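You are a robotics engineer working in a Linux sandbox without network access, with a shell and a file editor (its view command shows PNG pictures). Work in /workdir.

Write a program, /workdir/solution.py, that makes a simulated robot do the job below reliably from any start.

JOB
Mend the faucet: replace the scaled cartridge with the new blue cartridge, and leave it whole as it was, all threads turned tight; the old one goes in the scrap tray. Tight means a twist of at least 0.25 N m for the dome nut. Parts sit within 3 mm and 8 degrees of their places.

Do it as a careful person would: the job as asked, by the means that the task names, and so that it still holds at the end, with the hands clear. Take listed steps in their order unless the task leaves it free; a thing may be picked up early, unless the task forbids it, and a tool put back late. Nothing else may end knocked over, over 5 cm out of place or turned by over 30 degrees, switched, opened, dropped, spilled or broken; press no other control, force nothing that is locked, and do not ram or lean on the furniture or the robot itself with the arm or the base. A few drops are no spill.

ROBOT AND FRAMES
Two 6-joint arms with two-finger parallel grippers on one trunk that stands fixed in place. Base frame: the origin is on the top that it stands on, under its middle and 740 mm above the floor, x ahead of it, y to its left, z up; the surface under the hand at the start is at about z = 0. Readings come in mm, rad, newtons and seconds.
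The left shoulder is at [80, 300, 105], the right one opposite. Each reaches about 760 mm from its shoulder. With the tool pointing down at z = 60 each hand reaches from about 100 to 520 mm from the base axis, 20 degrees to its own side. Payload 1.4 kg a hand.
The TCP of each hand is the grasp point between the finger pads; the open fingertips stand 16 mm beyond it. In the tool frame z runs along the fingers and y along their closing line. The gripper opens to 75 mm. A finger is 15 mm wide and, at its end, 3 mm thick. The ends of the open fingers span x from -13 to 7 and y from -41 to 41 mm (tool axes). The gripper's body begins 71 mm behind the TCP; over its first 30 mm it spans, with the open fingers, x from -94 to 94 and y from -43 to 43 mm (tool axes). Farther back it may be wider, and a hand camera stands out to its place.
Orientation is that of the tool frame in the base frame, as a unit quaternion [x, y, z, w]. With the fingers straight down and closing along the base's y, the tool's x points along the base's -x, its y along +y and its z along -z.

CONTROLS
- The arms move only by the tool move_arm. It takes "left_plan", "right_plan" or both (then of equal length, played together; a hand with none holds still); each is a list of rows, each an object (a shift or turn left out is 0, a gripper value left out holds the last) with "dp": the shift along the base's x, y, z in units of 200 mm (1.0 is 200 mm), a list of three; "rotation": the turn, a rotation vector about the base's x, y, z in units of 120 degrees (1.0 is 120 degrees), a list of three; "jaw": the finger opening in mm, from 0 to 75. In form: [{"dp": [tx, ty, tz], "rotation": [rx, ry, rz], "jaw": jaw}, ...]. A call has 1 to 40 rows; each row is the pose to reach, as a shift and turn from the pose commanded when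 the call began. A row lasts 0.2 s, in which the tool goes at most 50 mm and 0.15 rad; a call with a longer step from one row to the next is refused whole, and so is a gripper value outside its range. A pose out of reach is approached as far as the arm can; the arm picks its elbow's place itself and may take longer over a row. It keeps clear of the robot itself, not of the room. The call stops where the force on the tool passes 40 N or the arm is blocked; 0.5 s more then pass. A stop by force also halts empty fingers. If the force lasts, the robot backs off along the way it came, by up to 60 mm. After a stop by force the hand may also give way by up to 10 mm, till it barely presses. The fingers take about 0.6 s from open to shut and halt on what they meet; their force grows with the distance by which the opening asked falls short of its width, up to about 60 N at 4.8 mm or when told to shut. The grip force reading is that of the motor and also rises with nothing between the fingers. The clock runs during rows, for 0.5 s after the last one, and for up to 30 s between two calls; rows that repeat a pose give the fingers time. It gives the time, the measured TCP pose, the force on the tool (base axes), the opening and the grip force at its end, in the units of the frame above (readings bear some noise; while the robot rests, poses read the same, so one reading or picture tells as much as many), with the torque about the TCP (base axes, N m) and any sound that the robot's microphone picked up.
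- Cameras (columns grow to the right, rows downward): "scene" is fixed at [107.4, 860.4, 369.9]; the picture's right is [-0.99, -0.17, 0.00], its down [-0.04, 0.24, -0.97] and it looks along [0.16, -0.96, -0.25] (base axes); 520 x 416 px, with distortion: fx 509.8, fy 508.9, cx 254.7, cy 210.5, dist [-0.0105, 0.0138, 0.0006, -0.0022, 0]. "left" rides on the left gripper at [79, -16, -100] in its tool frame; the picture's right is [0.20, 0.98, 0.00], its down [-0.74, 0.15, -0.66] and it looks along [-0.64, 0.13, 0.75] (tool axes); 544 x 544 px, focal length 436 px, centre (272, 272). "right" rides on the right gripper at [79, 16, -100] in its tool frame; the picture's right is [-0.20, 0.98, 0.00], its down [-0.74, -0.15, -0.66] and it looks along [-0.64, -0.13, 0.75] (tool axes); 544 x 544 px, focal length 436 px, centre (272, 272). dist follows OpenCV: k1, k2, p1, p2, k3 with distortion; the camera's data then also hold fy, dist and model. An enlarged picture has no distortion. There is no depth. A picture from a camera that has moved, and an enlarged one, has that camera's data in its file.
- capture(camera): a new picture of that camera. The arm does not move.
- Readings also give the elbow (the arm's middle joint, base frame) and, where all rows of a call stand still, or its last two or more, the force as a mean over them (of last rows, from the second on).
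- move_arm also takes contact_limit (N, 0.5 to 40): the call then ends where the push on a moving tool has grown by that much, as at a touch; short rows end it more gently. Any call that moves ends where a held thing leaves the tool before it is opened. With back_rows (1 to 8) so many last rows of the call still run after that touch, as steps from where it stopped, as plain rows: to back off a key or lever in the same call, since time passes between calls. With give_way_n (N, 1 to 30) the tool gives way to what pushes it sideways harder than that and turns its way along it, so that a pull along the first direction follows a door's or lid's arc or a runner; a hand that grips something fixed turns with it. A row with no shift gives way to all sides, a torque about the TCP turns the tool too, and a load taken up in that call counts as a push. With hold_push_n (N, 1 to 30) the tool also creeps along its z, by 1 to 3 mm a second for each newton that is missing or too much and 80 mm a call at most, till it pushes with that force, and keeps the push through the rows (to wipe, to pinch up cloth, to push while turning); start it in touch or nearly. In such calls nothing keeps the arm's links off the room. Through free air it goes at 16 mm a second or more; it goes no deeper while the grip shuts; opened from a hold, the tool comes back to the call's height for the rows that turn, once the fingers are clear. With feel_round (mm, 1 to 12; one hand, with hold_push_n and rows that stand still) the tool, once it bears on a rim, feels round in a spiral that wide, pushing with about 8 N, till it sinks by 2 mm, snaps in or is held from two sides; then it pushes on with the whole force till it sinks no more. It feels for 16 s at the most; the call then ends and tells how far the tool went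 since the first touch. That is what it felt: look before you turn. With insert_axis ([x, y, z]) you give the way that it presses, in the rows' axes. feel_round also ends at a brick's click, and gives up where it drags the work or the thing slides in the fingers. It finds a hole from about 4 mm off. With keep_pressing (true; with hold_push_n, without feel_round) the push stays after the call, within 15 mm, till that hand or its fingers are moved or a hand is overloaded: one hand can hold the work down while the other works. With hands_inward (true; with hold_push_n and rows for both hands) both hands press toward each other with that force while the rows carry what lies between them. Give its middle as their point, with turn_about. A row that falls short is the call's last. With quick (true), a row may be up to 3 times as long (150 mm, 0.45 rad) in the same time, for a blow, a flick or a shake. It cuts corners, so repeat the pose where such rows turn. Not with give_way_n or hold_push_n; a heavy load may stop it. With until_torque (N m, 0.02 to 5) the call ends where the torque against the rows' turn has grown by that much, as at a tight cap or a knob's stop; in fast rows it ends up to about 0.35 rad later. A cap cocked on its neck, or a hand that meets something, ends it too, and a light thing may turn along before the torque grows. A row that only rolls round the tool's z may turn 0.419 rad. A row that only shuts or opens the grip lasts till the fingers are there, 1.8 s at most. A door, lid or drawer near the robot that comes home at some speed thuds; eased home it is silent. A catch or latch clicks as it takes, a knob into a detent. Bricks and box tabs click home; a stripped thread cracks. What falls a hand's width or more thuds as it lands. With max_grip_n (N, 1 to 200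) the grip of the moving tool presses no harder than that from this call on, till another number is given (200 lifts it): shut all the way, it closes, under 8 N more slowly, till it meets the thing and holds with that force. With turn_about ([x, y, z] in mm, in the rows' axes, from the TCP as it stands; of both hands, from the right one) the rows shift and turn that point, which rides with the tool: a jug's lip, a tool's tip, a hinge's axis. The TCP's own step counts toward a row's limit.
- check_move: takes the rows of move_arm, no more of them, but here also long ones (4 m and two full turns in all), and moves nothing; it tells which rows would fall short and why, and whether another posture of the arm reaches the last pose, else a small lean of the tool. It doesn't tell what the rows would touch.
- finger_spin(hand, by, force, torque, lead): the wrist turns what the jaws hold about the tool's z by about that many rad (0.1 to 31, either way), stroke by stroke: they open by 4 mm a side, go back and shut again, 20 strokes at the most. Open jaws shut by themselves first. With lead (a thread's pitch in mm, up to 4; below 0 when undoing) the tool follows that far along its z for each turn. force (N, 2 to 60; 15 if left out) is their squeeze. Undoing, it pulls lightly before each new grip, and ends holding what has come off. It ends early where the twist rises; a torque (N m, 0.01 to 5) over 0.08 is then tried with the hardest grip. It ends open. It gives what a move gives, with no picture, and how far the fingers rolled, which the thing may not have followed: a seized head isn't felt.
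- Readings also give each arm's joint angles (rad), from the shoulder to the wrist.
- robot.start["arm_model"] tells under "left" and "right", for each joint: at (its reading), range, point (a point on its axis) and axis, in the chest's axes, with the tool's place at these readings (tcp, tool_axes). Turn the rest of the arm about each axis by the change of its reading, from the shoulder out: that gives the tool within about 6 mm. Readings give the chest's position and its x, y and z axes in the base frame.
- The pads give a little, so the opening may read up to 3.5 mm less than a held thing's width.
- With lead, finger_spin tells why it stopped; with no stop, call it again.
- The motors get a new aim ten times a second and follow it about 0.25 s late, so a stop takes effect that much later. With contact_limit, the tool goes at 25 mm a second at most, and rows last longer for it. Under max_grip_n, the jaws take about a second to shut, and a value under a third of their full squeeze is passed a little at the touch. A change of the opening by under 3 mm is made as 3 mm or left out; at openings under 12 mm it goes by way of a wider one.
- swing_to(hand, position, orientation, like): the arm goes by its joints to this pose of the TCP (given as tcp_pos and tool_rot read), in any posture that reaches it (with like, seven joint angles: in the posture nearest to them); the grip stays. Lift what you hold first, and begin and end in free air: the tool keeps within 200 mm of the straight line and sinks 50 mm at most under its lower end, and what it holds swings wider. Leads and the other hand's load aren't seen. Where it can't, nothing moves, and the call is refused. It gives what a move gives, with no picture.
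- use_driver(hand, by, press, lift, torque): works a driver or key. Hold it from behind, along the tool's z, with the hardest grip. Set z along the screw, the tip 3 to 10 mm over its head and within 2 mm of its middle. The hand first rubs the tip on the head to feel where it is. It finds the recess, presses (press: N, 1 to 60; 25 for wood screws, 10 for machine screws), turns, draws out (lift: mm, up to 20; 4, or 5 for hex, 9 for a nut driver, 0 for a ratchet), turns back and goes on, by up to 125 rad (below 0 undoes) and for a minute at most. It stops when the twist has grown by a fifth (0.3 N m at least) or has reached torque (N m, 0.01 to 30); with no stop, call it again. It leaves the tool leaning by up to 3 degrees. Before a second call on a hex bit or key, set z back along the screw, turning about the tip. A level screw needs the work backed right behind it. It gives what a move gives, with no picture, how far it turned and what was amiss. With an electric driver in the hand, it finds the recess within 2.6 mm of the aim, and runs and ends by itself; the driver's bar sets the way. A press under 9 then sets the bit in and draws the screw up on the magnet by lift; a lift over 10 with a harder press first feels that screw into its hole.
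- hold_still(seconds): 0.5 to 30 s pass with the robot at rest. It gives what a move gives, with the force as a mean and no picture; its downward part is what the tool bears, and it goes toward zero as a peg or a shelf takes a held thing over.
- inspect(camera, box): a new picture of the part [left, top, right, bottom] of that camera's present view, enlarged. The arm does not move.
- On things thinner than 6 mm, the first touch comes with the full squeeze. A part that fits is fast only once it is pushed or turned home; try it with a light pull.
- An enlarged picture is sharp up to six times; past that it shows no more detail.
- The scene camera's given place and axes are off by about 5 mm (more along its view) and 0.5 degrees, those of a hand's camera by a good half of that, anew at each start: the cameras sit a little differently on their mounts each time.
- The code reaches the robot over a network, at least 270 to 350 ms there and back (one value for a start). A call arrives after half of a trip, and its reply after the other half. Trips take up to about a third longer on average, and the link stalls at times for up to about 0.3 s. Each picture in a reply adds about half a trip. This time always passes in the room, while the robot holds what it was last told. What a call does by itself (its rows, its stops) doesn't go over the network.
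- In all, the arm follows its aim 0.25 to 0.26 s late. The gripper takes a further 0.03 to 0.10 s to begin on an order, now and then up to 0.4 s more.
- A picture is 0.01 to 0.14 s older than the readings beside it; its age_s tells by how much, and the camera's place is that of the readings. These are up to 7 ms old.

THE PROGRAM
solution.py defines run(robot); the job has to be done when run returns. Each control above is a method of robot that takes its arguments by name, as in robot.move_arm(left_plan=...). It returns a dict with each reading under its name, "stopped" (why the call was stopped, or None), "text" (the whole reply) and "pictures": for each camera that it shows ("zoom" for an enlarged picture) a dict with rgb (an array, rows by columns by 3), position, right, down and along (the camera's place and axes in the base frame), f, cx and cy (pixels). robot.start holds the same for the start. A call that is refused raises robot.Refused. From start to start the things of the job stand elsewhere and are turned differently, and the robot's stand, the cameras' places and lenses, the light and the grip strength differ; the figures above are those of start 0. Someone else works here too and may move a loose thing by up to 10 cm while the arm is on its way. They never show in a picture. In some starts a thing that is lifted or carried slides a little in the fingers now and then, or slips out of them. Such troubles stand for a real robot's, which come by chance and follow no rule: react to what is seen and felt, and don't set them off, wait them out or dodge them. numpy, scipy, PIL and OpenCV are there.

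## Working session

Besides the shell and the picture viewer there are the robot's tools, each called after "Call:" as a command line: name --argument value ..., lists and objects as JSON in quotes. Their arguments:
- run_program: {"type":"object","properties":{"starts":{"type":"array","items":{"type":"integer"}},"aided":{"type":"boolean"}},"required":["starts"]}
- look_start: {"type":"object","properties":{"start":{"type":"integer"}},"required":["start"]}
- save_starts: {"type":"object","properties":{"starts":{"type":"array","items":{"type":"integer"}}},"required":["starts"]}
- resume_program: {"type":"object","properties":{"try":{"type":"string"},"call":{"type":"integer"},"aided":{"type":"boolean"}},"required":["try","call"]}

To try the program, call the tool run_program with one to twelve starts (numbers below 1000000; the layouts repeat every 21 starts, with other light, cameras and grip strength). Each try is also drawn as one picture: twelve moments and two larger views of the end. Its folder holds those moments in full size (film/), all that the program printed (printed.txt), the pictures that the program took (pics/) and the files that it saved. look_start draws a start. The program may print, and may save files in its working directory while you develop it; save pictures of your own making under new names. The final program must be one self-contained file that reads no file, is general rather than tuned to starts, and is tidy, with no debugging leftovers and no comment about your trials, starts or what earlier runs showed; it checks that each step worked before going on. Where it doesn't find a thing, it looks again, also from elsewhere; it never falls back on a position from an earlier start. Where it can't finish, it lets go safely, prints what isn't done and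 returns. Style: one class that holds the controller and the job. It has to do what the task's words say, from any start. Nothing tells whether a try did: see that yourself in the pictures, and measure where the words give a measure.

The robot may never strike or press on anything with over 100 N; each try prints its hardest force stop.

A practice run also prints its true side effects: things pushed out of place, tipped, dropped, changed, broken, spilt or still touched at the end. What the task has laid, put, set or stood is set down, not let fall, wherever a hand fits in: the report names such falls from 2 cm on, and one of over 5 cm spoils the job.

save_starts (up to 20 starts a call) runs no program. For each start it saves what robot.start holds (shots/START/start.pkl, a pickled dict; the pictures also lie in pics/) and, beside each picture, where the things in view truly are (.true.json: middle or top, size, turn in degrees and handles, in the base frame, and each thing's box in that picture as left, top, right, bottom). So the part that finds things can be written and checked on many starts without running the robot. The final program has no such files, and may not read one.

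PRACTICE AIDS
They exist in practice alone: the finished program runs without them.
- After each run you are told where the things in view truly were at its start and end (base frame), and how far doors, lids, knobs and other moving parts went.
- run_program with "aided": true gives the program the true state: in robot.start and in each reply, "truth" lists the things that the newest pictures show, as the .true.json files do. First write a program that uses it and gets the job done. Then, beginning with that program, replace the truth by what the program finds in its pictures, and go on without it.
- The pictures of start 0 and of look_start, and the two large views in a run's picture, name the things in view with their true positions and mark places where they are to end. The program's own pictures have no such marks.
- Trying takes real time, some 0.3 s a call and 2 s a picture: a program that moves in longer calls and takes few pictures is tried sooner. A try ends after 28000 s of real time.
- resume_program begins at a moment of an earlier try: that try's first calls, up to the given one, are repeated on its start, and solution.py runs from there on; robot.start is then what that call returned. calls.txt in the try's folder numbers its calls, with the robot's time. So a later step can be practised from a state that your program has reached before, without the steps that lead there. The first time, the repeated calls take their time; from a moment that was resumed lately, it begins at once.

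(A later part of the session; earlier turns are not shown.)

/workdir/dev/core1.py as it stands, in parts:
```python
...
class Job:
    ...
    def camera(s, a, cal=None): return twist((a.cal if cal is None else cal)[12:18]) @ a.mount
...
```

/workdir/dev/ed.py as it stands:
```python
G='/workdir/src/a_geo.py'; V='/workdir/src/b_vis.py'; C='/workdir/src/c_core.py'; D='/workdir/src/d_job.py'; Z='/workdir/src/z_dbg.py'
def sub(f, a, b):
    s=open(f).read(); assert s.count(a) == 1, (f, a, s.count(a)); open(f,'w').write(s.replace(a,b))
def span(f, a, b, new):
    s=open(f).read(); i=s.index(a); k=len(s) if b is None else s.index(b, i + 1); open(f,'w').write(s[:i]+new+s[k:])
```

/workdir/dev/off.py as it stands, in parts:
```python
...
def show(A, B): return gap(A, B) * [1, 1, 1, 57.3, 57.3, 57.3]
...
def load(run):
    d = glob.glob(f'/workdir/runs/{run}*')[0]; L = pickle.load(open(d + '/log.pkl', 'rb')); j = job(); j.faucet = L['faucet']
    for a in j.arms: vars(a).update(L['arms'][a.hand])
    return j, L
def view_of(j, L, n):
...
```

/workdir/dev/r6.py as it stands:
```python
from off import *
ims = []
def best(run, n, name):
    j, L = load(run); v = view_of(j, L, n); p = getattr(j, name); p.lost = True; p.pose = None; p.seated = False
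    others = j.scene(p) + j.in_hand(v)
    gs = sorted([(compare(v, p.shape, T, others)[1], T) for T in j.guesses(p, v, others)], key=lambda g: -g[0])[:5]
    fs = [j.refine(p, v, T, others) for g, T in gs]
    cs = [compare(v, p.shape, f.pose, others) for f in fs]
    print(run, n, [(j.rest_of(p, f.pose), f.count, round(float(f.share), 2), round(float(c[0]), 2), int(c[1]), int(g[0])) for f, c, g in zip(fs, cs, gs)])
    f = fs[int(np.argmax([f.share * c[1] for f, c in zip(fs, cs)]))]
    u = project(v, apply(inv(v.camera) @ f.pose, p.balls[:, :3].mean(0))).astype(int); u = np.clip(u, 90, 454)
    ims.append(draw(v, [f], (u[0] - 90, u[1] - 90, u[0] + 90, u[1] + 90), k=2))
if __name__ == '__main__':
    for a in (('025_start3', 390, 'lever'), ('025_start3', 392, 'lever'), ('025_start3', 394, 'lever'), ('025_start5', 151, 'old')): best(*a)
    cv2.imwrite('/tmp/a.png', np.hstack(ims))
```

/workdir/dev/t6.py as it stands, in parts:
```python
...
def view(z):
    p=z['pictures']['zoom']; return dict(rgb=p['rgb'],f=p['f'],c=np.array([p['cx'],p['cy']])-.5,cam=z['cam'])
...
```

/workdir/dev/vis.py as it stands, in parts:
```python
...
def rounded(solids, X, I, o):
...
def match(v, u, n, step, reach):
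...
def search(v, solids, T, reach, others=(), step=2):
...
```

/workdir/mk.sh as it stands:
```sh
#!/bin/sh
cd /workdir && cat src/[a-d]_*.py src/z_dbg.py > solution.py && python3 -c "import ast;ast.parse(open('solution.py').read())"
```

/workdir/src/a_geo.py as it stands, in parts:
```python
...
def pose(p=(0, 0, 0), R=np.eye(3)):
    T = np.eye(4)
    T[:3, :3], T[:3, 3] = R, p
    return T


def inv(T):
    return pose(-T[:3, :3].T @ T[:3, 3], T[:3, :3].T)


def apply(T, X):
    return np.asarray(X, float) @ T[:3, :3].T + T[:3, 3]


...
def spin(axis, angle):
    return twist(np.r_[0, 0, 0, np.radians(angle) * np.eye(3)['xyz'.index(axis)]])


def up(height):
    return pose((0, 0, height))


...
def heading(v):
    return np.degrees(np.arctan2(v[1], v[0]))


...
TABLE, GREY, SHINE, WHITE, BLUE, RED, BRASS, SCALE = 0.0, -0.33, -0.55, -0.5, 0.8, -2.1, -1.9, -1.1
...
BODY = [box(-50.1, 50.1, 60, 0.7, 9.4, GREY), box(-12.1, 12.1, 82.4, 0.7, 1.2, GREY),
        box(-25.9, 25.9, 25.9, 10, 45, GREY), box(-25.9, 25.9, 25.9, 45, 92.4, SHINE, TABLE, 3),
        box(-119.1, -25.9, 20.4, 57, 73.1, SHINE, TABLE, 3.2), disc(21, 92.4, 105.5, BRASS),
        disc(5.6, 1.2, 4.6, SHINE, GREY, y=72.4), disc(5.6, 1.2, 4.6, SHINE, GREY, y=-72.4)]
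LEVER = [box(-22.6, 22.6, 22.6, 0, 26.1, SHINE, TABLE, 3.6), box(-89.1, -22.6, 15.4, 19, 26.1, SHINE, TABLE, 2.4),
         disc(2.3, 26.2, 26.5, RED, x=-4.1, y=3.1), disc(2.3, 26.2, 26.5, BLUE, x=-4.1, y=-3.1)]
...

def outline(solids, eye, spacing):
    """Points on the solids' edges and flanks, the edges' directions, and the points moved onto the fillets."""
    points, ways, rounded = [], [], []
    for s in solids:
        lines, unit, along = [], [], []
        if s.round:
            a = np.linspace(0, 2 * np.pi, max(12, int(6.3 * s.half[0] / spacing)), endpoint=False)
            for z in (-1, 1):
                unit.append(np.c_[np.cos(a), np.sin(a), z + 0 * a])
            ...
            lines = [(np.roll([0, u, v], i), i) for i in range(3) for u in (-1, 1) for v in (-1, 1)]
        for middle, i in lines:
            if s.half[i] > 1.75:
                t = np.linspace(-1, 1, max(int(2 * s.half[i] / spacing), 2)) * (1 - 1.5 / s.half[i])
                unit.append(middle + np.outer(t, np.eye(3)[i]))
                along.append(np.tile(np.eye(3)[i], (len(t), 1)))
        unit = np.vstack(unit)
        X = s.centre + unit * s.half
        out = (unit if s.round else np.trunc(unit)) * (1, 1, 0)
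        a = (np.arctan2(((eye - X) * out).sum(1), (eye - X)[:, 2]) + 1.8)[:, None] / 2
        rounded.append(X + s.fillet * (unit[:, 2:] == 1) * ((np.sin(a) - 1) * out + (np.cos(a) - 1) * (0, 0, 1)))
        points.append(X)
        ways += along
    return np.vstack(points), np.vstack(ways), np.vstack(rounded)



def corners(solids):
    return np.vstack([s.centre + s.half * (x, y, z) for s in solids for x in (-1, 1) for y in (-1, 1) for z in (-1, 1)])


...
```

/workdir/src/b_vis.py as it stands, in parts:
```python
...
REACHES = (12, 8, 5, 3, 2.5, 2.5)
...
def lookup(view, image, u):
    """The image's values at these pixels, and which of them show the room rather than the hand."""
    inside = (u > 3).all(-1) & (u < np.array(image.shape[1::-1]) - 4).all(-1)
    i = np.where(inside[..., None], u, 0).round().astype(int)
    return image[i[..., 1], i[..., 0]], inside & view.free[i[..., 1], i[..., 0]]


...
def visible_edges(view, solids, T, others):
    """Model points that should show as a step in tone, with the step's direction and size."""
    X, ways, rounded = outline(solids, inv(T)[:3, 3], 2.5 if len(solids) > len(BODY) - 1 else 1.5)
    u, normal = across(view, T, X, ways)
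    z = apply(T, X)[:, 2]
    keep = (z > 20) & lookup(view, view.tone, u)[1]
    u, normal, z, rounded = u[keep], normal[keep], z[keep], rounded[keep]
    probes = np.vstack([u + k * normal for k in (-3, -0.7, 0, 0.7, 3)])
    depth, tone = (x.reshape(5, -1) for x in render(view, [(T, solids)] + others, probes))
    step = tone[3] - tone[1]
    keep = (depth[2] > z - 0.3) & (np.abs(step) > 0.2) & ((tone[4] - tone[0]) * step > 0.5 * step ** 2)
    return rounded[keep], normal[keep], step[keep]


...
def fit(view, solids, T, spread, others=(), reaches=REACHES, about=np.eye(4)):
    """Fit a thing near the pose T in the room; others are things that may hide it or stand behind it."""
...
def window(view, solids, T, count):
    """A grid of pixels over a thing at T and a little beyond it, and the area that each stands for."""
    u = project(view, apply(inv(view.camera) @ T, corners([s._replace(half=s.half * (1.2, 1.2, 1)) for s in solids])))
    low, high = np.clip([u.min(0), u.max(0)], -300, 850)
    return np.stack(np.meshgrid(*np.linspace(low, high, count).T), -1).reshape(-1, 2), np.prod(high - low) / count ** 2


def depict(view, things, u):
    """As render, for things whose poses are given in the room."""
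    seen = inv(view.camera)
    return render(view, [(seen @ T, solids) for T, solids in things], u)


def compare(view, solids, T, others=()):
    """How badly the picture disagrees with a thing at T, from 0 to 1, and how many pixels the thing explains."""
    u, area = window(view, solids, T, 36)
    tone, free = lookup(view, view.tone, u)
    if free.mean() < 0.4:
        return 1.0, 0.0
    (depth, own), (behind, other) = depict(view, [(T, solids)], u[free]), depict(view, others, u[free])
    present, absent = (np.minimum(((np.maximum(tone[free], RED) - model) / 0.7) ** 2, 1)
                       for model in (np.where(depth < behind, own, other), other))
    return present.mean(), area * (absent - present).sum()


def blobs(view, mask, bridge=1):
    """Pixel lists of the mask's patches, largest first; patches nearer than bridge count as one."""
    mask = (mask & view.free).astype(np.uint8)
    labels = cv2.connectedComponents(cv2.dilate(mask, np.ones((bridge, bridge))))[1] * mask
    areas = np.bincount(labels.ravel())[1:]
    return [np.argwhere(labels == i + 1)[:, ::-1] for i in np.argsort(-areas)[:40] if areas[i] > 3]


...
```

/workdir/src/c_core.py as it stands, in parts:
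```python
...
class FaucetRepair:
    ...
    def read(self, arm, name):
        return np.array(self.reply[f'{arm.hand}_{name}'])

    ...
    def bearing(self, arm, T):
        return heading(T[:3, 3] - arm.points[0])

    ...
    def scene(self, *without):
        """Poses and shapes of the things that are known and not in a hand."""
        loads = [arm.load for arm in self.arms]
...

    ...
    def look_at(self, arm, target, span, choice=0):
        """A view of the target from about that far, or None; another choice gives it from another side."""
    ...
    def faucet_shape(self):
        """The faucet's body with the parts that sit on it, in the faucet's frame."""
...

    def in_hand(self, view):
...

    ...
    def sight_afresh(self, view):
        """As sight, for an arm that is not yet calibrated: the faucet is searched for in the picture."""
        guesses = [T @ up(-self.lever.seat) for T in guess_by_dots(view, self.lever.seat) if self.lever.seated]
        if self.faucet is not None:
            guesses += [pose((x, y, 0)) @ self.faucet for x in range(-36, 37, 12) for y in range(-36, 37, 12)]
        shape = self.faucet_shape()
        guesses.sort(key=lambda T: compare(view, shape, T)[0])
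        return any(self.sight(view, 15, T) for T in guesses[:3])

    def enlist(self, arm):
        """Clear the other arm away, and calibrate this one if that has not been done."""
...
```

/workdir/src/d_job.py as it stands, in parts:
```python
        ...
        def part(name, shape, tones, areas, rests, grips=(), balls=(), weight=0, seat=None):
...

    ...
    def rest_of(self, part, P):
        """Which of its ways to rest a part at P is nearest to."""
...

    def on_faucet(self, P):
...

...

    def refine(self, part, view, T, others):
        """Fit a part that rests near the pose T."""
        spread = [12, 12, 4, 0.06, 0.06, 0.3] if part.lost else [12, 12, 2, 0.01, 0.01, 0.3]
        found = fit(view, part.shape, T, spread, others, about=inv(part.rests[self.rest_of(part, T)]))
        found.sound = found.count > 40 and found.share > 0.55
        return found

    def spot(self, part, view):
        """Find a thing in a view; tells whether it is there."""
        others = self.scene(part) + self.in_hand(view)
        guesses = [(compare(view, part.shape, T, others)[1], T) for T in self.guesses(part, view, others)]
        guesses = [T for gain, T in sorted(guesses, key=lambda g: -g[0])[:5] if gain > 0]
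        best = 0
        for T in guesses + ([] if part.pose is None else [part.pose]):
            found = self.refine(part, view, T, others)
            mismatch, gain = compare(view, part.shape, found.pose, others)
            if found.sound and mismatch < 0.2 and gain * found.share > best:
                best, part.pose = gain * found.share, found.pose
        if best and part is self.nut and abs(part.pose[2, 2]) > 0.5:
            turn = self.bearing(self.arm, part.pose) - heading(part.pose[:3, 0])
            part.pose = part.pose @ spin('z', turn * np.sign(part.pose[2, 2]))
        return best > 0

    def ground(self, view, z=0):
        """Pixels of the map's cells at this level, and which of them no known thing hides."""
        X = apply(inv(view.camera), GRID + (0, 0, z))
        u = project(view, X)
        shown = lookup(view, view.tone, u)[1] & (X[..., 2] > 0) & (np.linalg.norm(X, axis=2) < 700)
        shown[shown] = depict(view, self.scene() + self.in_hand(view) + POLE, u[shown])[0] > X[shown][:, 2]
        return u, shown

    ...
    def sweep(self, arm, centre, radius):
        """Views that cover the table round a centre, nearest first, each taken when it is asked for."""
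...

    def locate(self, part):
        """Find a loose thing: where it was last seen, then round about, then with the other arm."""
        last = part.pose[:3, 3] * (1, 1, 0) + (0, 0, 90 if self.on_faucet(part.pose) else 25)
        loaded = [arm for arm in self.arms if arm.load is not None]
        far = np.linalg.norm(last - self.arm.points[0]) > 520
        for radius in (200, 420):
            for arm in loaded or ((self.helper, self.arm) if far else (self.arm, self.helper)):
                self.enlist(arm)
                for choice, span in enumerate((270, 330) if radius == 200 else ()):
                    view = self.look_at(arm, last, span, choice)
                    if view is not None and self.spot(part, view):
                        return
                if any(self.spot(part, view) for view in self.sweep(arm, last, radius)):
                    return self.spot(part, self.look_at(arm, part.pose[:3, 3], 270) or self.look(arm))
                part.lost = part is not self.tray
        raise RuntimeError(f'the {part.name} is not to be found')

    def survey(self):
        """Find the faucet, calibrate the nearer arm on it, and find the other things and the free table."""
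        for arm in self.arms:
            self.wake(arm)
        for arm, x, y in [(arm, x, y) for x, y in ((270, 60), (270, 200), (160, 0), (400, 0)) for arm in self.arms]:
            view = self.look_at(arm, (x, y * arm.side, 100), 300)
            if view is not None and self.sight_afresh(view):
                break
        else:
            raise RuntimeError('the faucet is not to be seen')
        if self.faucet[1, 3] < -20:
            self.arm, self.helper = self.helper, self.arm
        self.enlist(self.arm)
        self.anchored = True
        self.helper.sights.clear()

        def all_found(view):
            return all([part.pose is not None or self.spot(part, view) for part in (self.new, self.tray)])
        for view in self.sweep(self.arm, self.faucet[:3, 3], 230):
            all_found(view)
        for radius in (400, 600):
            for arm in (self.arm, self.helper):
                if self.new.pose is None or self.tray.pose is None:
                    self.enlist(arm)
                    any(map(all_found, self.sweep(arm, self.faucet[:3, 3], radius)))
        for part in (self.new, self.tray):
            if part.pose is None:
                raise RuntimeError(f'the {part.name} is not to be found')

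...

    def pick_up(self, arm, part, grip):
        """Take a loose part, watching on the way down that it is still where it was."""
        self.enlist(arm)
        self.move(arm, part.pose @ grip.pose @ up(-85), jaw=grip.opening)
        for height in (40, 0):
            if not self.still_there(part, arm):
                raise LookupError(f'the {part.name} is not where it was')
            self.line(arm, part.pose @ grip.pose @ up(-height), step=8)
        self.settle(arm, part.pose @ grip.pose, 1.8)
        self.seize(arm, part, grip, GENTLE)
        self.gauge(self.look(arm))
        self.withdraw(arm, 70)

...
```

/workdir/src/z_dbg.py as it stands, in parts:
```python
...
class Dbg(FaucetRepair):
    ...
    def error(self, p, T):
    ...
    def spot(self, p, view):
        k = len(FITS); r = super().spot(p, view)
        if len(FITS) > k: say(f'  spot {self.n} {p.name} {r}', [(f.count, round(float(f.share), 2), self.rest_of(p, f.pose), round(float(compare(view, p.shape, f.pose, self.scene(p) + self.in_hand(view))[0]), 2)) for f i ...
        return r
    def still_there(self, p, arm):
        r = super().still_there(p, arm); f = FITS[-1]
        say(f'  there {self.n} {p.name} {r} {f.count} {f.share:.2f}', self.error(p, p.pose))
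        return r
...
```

View /tmp/a.png

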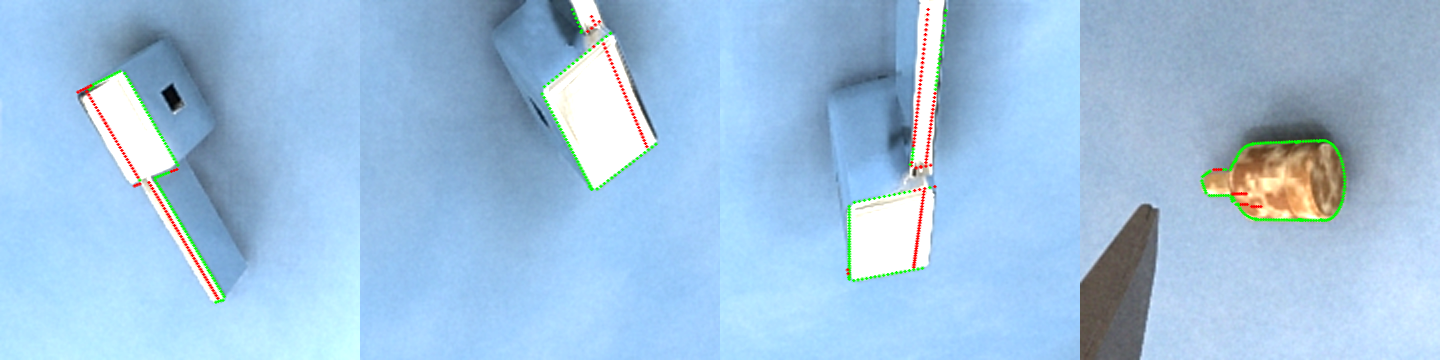

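```bash
cd /workdir/dev; cat > r7.py <<'EOF'
from off import *
S = []
for run in ('025_start3', '028_start2', '028_start0'):
    j, L = load(run)
    for r in L['views']:
        if r['faucet'] is None or r['n'] < 8: continue
        v = view_of(j, L, r['n'])
        f = fit(v, j.faucet_shape(), j.faucet, [3] * 3 + [.02] * 3, j.in_hand(v), REACHES[2:])
        if f.count > 100 and f.share > .4: S.append((f.count, f.share, *np.abs(show(f.pose @ up(100), j.faucet @ up(100)))[:3]))
        if v.arm.load is j.lever or (r['tag'] in ('pick_up', 'locate') and not j.lever.seated):
            T = j.in_hand(v)[0][0] if v.arm.load is j.lever else j.lever.pose
            f = fit(v, LEVER, T, [3] * 3 + [.02] * 3, [], REACHES[2:])
            if f.count > 50: print(r['n'], f.count, round(f.share, 2), end='; ')
np.set_printoptions(precision=3); print(len(S), np.mean(S, 0))
EOF
python3 r7.py; cat > p4.py <<'EOF'
from ed import *
sub(G, "def outline(solids, eye, spacing):", '''def round_off(solid, X, out, eye, sky):
    """Where edge points of a solid's top show on its fillet: at the outline, or where the room's image ends."""
    a = np.linspace(0, np.pi / 2, 37)[:, None]
    normal = np.sin(a) * out[:, None] + np.cos(a) * (0, 0, 1)
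    d = ((X - eye) / np.linalg.norm(X - eye, axis=1)[:, None])[:, None]
    facing = (d * normal).sum(2, keepdims=True)
    shown = (facing[..., 0] < 0) & (((d - 2 * facing * normal) @ sky > -0.2) | (solid.top == solid.side))
    normal = normal[np.arange(len(X)), np.diff(shown).argmax(1)]
    return X + solid.fillet * (normal - out - (0, 0, 1))


def outline(solids, eye, sky, spacing):''')
span(G, "        out = (unit if s.round else", "        points.append(X)", '''        top, out = unit[:, 2:] == 1, (unit if s.round else np.trunc(unit)) * (1, 1, 0)
        rounded.append(np.where(top, round_off(s, X, out, eye, sky), X) if s.fillet else X)
''')
sub(V, "    X, ways, rounded = outline(solids, inv(T)[:3, 3], 2.5 if len(solids) > len(BODY) - 1 else 1.5)",
       "    spacing = 2.5 if len(solids) >= len(BODY) else 1.5\n    X, ways, rounded = outline(solids, inv(T)[:3, 3], view.camera[2, :3] @ T[:3, :3], spacing)")
EOF
python3 p4.py; python3 r7.py; python3 r6.py
```

```text
42 134 0.68; 116 94 0.97; 118 122 1.0; 127 162 0.98; 378 236 0.96; 380 186 0.93; 382 198 0.93; 385 124 0.67; 44 130 0.63; 48 132 0.9; 143 185 0.97; 147 236 0.97; 161 76 0.96; 67 [216.448   0.684   1.074   1.091   0.99 ]
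42 137 0.7; 116 94 0.97; 118 122 1.0; 127 162 0.98; 378 237 0.96; 380 186 0.93; 382 201 0.94; 385 128 0.68; 44 129 0.64; 48 130 0.89; 143 185 0.97; 147 235 0.97; 161 76 0.96; 67 [217.343   0.687   1.088   1.081   0.991]
025_start3 390 [(4, 164, 0.91, 0.01, 656, 371), (4, 161, 0.89, 0.01, 635, 291), (3, 51, 0.24, 0.04, 300, 213), (3, 52, 0.24, 0.04, 278, 182), (3, 23, 0.12, 0.07, 142, 65)]
025_start3 392 [(4, 104, 0.95, 1.0, 0, 1070), (3, 92, 0.7, 0.03, 839, 691), (4, 104, 0.95, 1.0, 0, 350), (1, 6, 0.1, 0.08, 405, 290), (3, 90, 0.51, 0.03, 792, 251)]
025_start3 394 [(4, 169, 0.95, 0.03, 1051, 252), (4, 169, 0.95, 0.03, 1065, 191), (1, 3, 0.06, 1.0, 0, 0), (0, 0, 0.0, 1.0, 0, 0), (0, 0, 0.0, 1.0, 0, 0)]
025_start5 151 [(1, 165, 0.89, 0.11, 1554, 1424), (1, 168, 0.9, 0.11, 1551, 1279), (1, 165, 0.89, 0.11, 1545, 1132), (1, 117, 0.58, 0.16, 1185, 1076), (1, 117, 0.59, 0.16, 1191, 1023)]
```

```bash
cd /workdir/dev; cat > p5.py <<'EOF'
from ed import *
span(V, "def compare(", "def blobs(", '''def compare(view, solids, T, others=()):
    """Set a thing at T against the picture.

    Gives their disagreement from 0 to 1, how many pixels the thing explains, and the share of it that is in view.
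    """
    u, area = window(view, solids, T, 36)
    tone, free = lookup(view, view.tone, u)
    (depth, own), (behind, other) = depict(view, [(T, solids)], u), depict(view, others, u)
    present, absent = (free * np.minimum(((np.maximum(tone, RED) - model) / 0.7) ** 2, 1)
                       for model in (np.where(depth < behind, own, other), other))
    return SimpleNamespace(mismatch=(present.sum() + 1) / (free.sum() + 1), gain=area * (absent - present).sum(),
                           in_view=(free & (depth < behind)).sum() / (np.isfinite(depth).sum() + 1))


''')
sub(C, "guesses.sort(key=lambda T: compare(view, shape, T)[0])", "guesses.sort(key=lambda T: -compare(view, shape, T).gain)")
span(D, "    def refine(self, part", "    def ground(", '''    def refine(self, part, view, T, others):
        """Fit a part that rests near the pose T, and judge the result."""
        spread = [12, 12, 4, 0.06, 0.06, 0.3] if part.lost else [12, 12, 2, 0.01, 0.01, 0.3]
        found = fit(view, part.shape, T, spread, others, about=inv(part.rests[self.rest_of(part, T)]))
        found.match = compare(view, part.shape, found.pose, others)
        found.sound = found.count > 40 and found.share > 0.55 and found.match.mismatch < 0.2 and found.match.gain > 0
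        return found

    def spot(self, part, view):
        """Find a thing in a view; tells whether it is there."""
        others = self.scene(part) + self.in_hand(view)
        guesses = [(compare(view, part.shape, T, others).gain, T) for T in self.guesses(part, view, others)]
        guesses = [T for gain, T in sorted(guesses, key=lambda g: -g[0])[:5] if gain > 0]
        fits = [self.refine(part, view, T, others) for T in guesses + ([] if part.pose is None else [part.pose])]
        best = max((f for f in fits if f.sound), key=lambda f: f.match.gain * f.share, default=None)
        if best is None or best.match.in_view < 0.5:
            return False
        part.pose = T = best.pose
        if part is self.nut and abs(T[2, 2]) > 0.5:
            part.pose = T @ spin('z', (self.bearing(self.arm, T) - heading(T[:3, 0])) * np.sign(T[2, 2]))
        return True

''')
span(D, "    def locate(self, part):", "    def survey", '''    def search(self, part):
        """Views of where a thing was last seen, then of the table round about, with one arm and the other."""
        last = part.pose[:3, 3] * (1, 1, 0) + (0, 0, 90 if self.on_faucet(part.pose) else 25)
        far = np.linalg.norm(last - self.arm.points[0]) > 520
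        loaded = [arm for arm in self.arms if arm.load is not None]
        for radius, spans in ((200, (270, 330)), (420, ())):
            for arm in loaded or ((self.helper, self.arm) if far else (self.arm, self.helper)):
                self.enlist(arm)
                for choice, span in enumerate(spans):
                    yield from filter(None, [self.look_at(arm, last, span, choice)])
                    part.lost = part is not self.tray
                yield from self.sweep(arm, last, radius)

    def locate(self, part):
        """Find a loose thing; unless it is where it was, a second look from close by has to bear that out."""
        before = part.pose
        for view in self.search(part):
            if self.spot(part, view):
                if not part.lost and np.linalg.norm((part.pose - before)[:3, 3]) < 30:
                    return
                view = self.look_at(view.arm, apply(part.pose, corners(part.shape).mean(0)), 240, 1)
                if view is None or self.spot(part, view):
                    return
        raise RuntimeError(f'the {part.name} is not to be found')

''')
span(D, "        others = self.scene(part) + self.in_hand(view)\n        found = self.refine(part, view, before", "    def pick_up", '''        found = self.refine(part, view, before, self.scene(part) + self.in_hand(view))
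        if found.sound:
            part.pose = found.pose
        fair = found.sound or found.match.mismatch < 0.1 and found.match.gain > 0
        return fair and np.linalg.norm((found.pose - before)[:3, 3]) < 18

''')
sub(Z, "round(float(compare(view, p.shape, f.pose, self.scene(p) + self.in_hand(view))[0]), 2))", "round(float(f.match.mismatch), 2), int(f.match.gain))")
sub(Z, "{f.count} {f.share:.2f}', self.error(p, p.pose))", "{f.count} {f.share:.2f} m{f.match.mismatch:.2f}', self.error(p, p.pose))")
EOF
python3 p5.py; sed -i 's/c\[0\]/c.mismatch/; s/c\[1\]/c.gain/g; s/others)\[1\]/others).gain/' r6.py; python3 r5.py | cut -c1-100 | head -14; cd ..; ./mk.sh
```

```text
5_start3 390 lever vis True 2.5s (4, 90, array([-0.3,  4.7,  0.6]))
5_start3 392 lever vis True 2.3s (4, 90, array([-4.2,  4.6,  3.4]))
5_start3 394 lever vis True 2.3s (4, 90, array([-11. ,   7.8,   4. ]))
5_start5 151 old vis True 1.7s (1, 90, array([-12.9,  13.7,   1.2]))
5_start5 153 old vis True 1.8s (1, 90, array([-11.8,  11.8,   2.9]))
5_start5 155 old vis True 1.6s (1, 90, array([-13.1,   9.1,   0.1]))
8_start1 63 lever vis False 0.9s 
8_start1 65 lever vis False 0.9s 
5_start0 192 nut vis True 1.6s (0, 0, array([ 0.6, -3.1,  0.1]))
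5_start0 194 nut vis True 1.9s (0, 0, array([-0.1, -0.2, -0.3]))
5_start0 196 nut vis True 1.6s (0, 0, array([-1.1, -2.2, -0.4]))
5_start3 104 old vis False 0.8s 
8_start4 25 tray vis False 0.6s 
8_start4 29 tray vis True 0.7s (0, 0, array([-4. , -8.3, -4. ]))
```

Call:
run_program --starts '[0,2,4,1]' --aided true

```text
start 0: the program ran to its end; ended at 1792 s after 608 calls; force stops 0; side effects: none; picture: runs/029_start0/film.png
truly, at the start (base frame, mm): blue cartridge middle [234.0, 294.0, 33.0], turned -89.0 degrees; dome nut middle [315.0, 100.0, 108.0], turned -90.0 degrees; lever handle middle [282.0, 100.0, 138.0], turned -90.0 degrees; scrap tray middle [338.0, -122.0, 15.0], turned -71.0 degrees; leaflet middle [594.0, 56.0, 133.0], turned -101.0 degrees; pen pot middle [710.0, -450.0, 49.0], turned -90.0 degrees; tool box middle [700.0, 590.0, 62.0], turned -90.0 degrees
truly, at the end (base frame, mm): dome nut middle [315.0, 100.0, 108.0], turned -158.0 degrees; lever handle middle [282.0, 100.0, 138.0], turned -90.0 degrees; scaled cartridge middle [336.0, -120.0, 37.0], turned -148.0 degrees
truly, parts that move: tool box lid turns from 0 (shut) to 105 (open) degrees: -0 at the start, -0 to -0 on the way, -0 at the end
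END 608 1792.0

start 2: the program ran to its end; ended at 1432 s after 630 calls; force stops 0; side effects: none; picture: runs/029_start2/film.png
truly, at the start (base frame, mm): blue cartridge middle [254.0, 134.0, 33.0], turned 118.0 degrees; dome nut middle [265.0, -50.0, 108.0], turned -90.0 degrees; lever handle middle [232.0, -50.0, 138.0], turned -90.0 degrees; scrap top [345.0, -207.0, 4.0], turned -114.0 degrees; scrap tray middle [345.0, -207.0, 15.0], turned -114.0 degrees; leaflet middle [573.0, -73.0, 133.0], turned -94.0 degrees; tool box lid middle [649.0, 440.0, 167.0], turned to -0.0 degrees (shut 0.0, open 105.0); tool box middle [650.0, 440.0, 62.0], turned -90.0 degrees; pen pot middle [660.0, -600.0, 49.0], turned -90.0 degrees
truly, at the end (base frame, mm): blue cartridge middle [264.0, -50.0, 111.0], turned -94.0 degrees; dome nut middle [265.0, -50.0, 108.0], turned -40.0 degrees; lever handle middle [232.0, -50.0, 139.0], turned -90.0 degrees; scaled cartridge middle [347.0, -207.0, 37.0], turned -70.0 degrees; scrap top [345.0, -207.0, 4.0], turned -114.0 degrees; scrap tray middle [345.0, -207.0, 15.0], turned -114.0 degrees
truly, parts that move: tool box lid turns from 0 (shut) to 105 (open) degrees: -0 at the start, -0 to -0 on the way, -0 at the end
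END 630 1432.1

start 4: the program ran to its end; ended at 730 s after 300 calls; force stops 0; side effects: none; picture: runs/029_start4/film.png
truly, at the start (base frame, mm): blue cartridge middle [130.0, 23.0, 33.0], turned 11.0 degrees; dome nut middle [315.0, -100.0, 108.0], turned -90.0 degrees; lever handle middle [282.0, -100.0, 138.0], turned -90.0 degrees; scrap tray middle [200.0, -418.0, 15.0], turned -110.0 degrees; leaflet middle [572.0, -84.0, 133.0], turned -80.0 degrees; tool box lid middle [699.0, 390.0, 167.0], turned to -0.0 degrees (shut 0.0, open 105.0); tool box middle [700.0, 390.0, 62.0], turned -90.0 degrees
truly, at the end (base frame, mm): blue cartridge middle [314.0, -100.0, 111.0], turned -90.0 degrees; dome nut middle [315.0, -100.0, 108.0], turned -93.0 degrees; lever handle middle [282.0, -100.0, 138.0], turned -90.0 degrees; scrap tray middle [200.0, -418.0, 15.0], turned -110.0 degrees
truly, parts that move: tool box lid turns from 0 (shut) to 105 (open) degrees: -0 at the start, -0 to -0 on the way, -0 at the end
END 300 729.8

start 1: the program ran to its end; ended at 844 s after 281 calls; force stops 0; side effects: none; picture: runs/029_start1/film.png
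truly, at the start (base frame, mm): blue cartridge middle [240.0, 328.0, 33.0], turned 4.0 degrees; dome nut middle [315.0, 150.0, 108.0], turned -90.0 degrees; lever handle middle [282.0, 150.0, 138.0], turned -90.0 degrees; scrap tray middle [297.0, -172.0, 15.0], turned -91.0 degrees; leaflet middle [525.0, 139.0, 133.0], turned -104.0 degrees; pen pot middle [710.0, -400.0, 49.0], turned -90.0 degrees
truly, at the end (base frame, mm): blue cartridge middle [313.0, 150.0, 111.0], turned -91.0 degrees; dome nut middle [76.0, 9.0, 13.0], turned 36.0 degrees; lever handle middle [372.0, 355.0, 14.0], turned -79.0 degrees; scaled cartridge middle [296.0, -169.0, 37.0], turned -155.0 degrees; scrap top [297.0, -172.0, 4.0], turned -91.0 degrees; scrap tray middle [297.0, -172.0, 15.0], turned -91.0 degrees
truly, parts that move: tool box lid turns from 0 (shut) to 105 (open) degrees: -0 at the start, -0 to -0 on the way, -0 at the end
FAILED 281 RuntimeError('the dome nut is not to be found')
```

```bash
cd /workdir; cat > dev/sum.py <<'EOF'
import sys, glob, re
for d in sorted(glob.glob(f'/workdir/runs/{sys.argv[1]}*')):
    out = []; pecks = 0
    for l in open(d + '/dbg.txt'):
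        m = re.match(r'> (\w+) (\d+)', l)
        if m and m[1] in ('remove_lever', 'remove_nut', 'scrap_old', 'insert_new', 'refit_nut', 'refit_lever', 'relay', 'wobble_on', 'tighten', 'enter', 'give_up', 'inspect_work'): out.append({'remove_lever': 'L-', 'remove_nut': 'N-', 'scrap_old': 'O', 'insert_new': 'C', 'refit_nut': 'N+', 'refit_lever': 'L+', 'wobble_on': 'w', 'tighten': 't', 'enter': 'e'}.get(m[1], m[1]) + m[2])
        if l.startswith('X'): out.append('\n     ' + re.sub(r'(LookupError|RuntimeError)', lambda m: m[1][0], l.strip())[:110] + '\n    ')
        if l.startswith('   !') and ('force' in l or 'blocked' in l or 'crack' in l or 'thud' in l or 'short' in l): out.append('{' + l.strip()[2:100] + '}')
    print(d.split('/')[-1], ' '.join(out), '|', open(d + '/printed.txt').read().strip()[-100:])
EOF
python3 dev/sum.py 029
```

```text
029_start0 L-35 {47 ['heard: thud', 'stopped in row 11 (left hand): the held thing left the tool; the commanded pos} 
     X set_down 47: L('the lever slipped out of the fingers')
     L-54 N-54 O101 C126 
     X pick_up 135: L('the fingers did not get hold of the new cartridge')
     C142 
     X pick_up 153: L('the new cartridge slipped out of the fingers')
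     C164 e181 N+194 w214 t222 N-267 
     X refit_nut 308: L('the dome nut did not run down its thread')
     N+315 w337 w342 w347 t355 N-404 
     X refit_nut 449: L('the dome nut did not run down its thread')
     N+456 w478 t486 L+525 
     X pick_up 537: L('the lever slipped out of the fingers')
     L+544 
     X pick_up 556: L('the lever slipped out of the fingers')
     L+563 e582 | END 608 1792.0
029_start1 L-45 N-64 O113 C150 e165 N+177 {188 ['heard: thud', 'stopped in row 6 (left hand): the held thing left the tool; the commanded pos} 
     X start_thread 188: L('the dome nut slipped out of the fingers')
     N+203 
     X locate 281: R('the dome nut is not to be found')
     | FAILED 281 RuntimeError('the dome nut is not to be found')
029_start2 L-33 N-52 O98 C122 relay124 
     X pick_up 132: L('the fingers did not get hold of the new cartridge')
     C135 relay137 
     X pick_up 149: L('the fingers did not get hold of the new cartridge')
     C152 relay154 
     X pick_up 168: L('the fingers did not get hold of the new cartridge')
     C171 relay173 e208 N+220 w240 w245 w250 w255 
     X start_thread 260: L('the dome nut does not go over the collar')
     N+269 w289 w294 w299 w304 
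     X start_thread 309: L('the dome nut does not go over the collar')
     N+318 w350 w355 w360 w365 t373 L+412 e431 
     X refit_lever 513: L('the lever does not click on')
     L+526 e543 
     X refit_lever 562: L('the lever does not click on')
     L+577 e600 | END 630 1432.1
029_start4 L-37 N-56 O105 C133 e150 N+164 w184 t192 L+219 e236 
     X refit_lever 256: L('the lever does not click on')
     L+267 e284 | END 300 729.8
```

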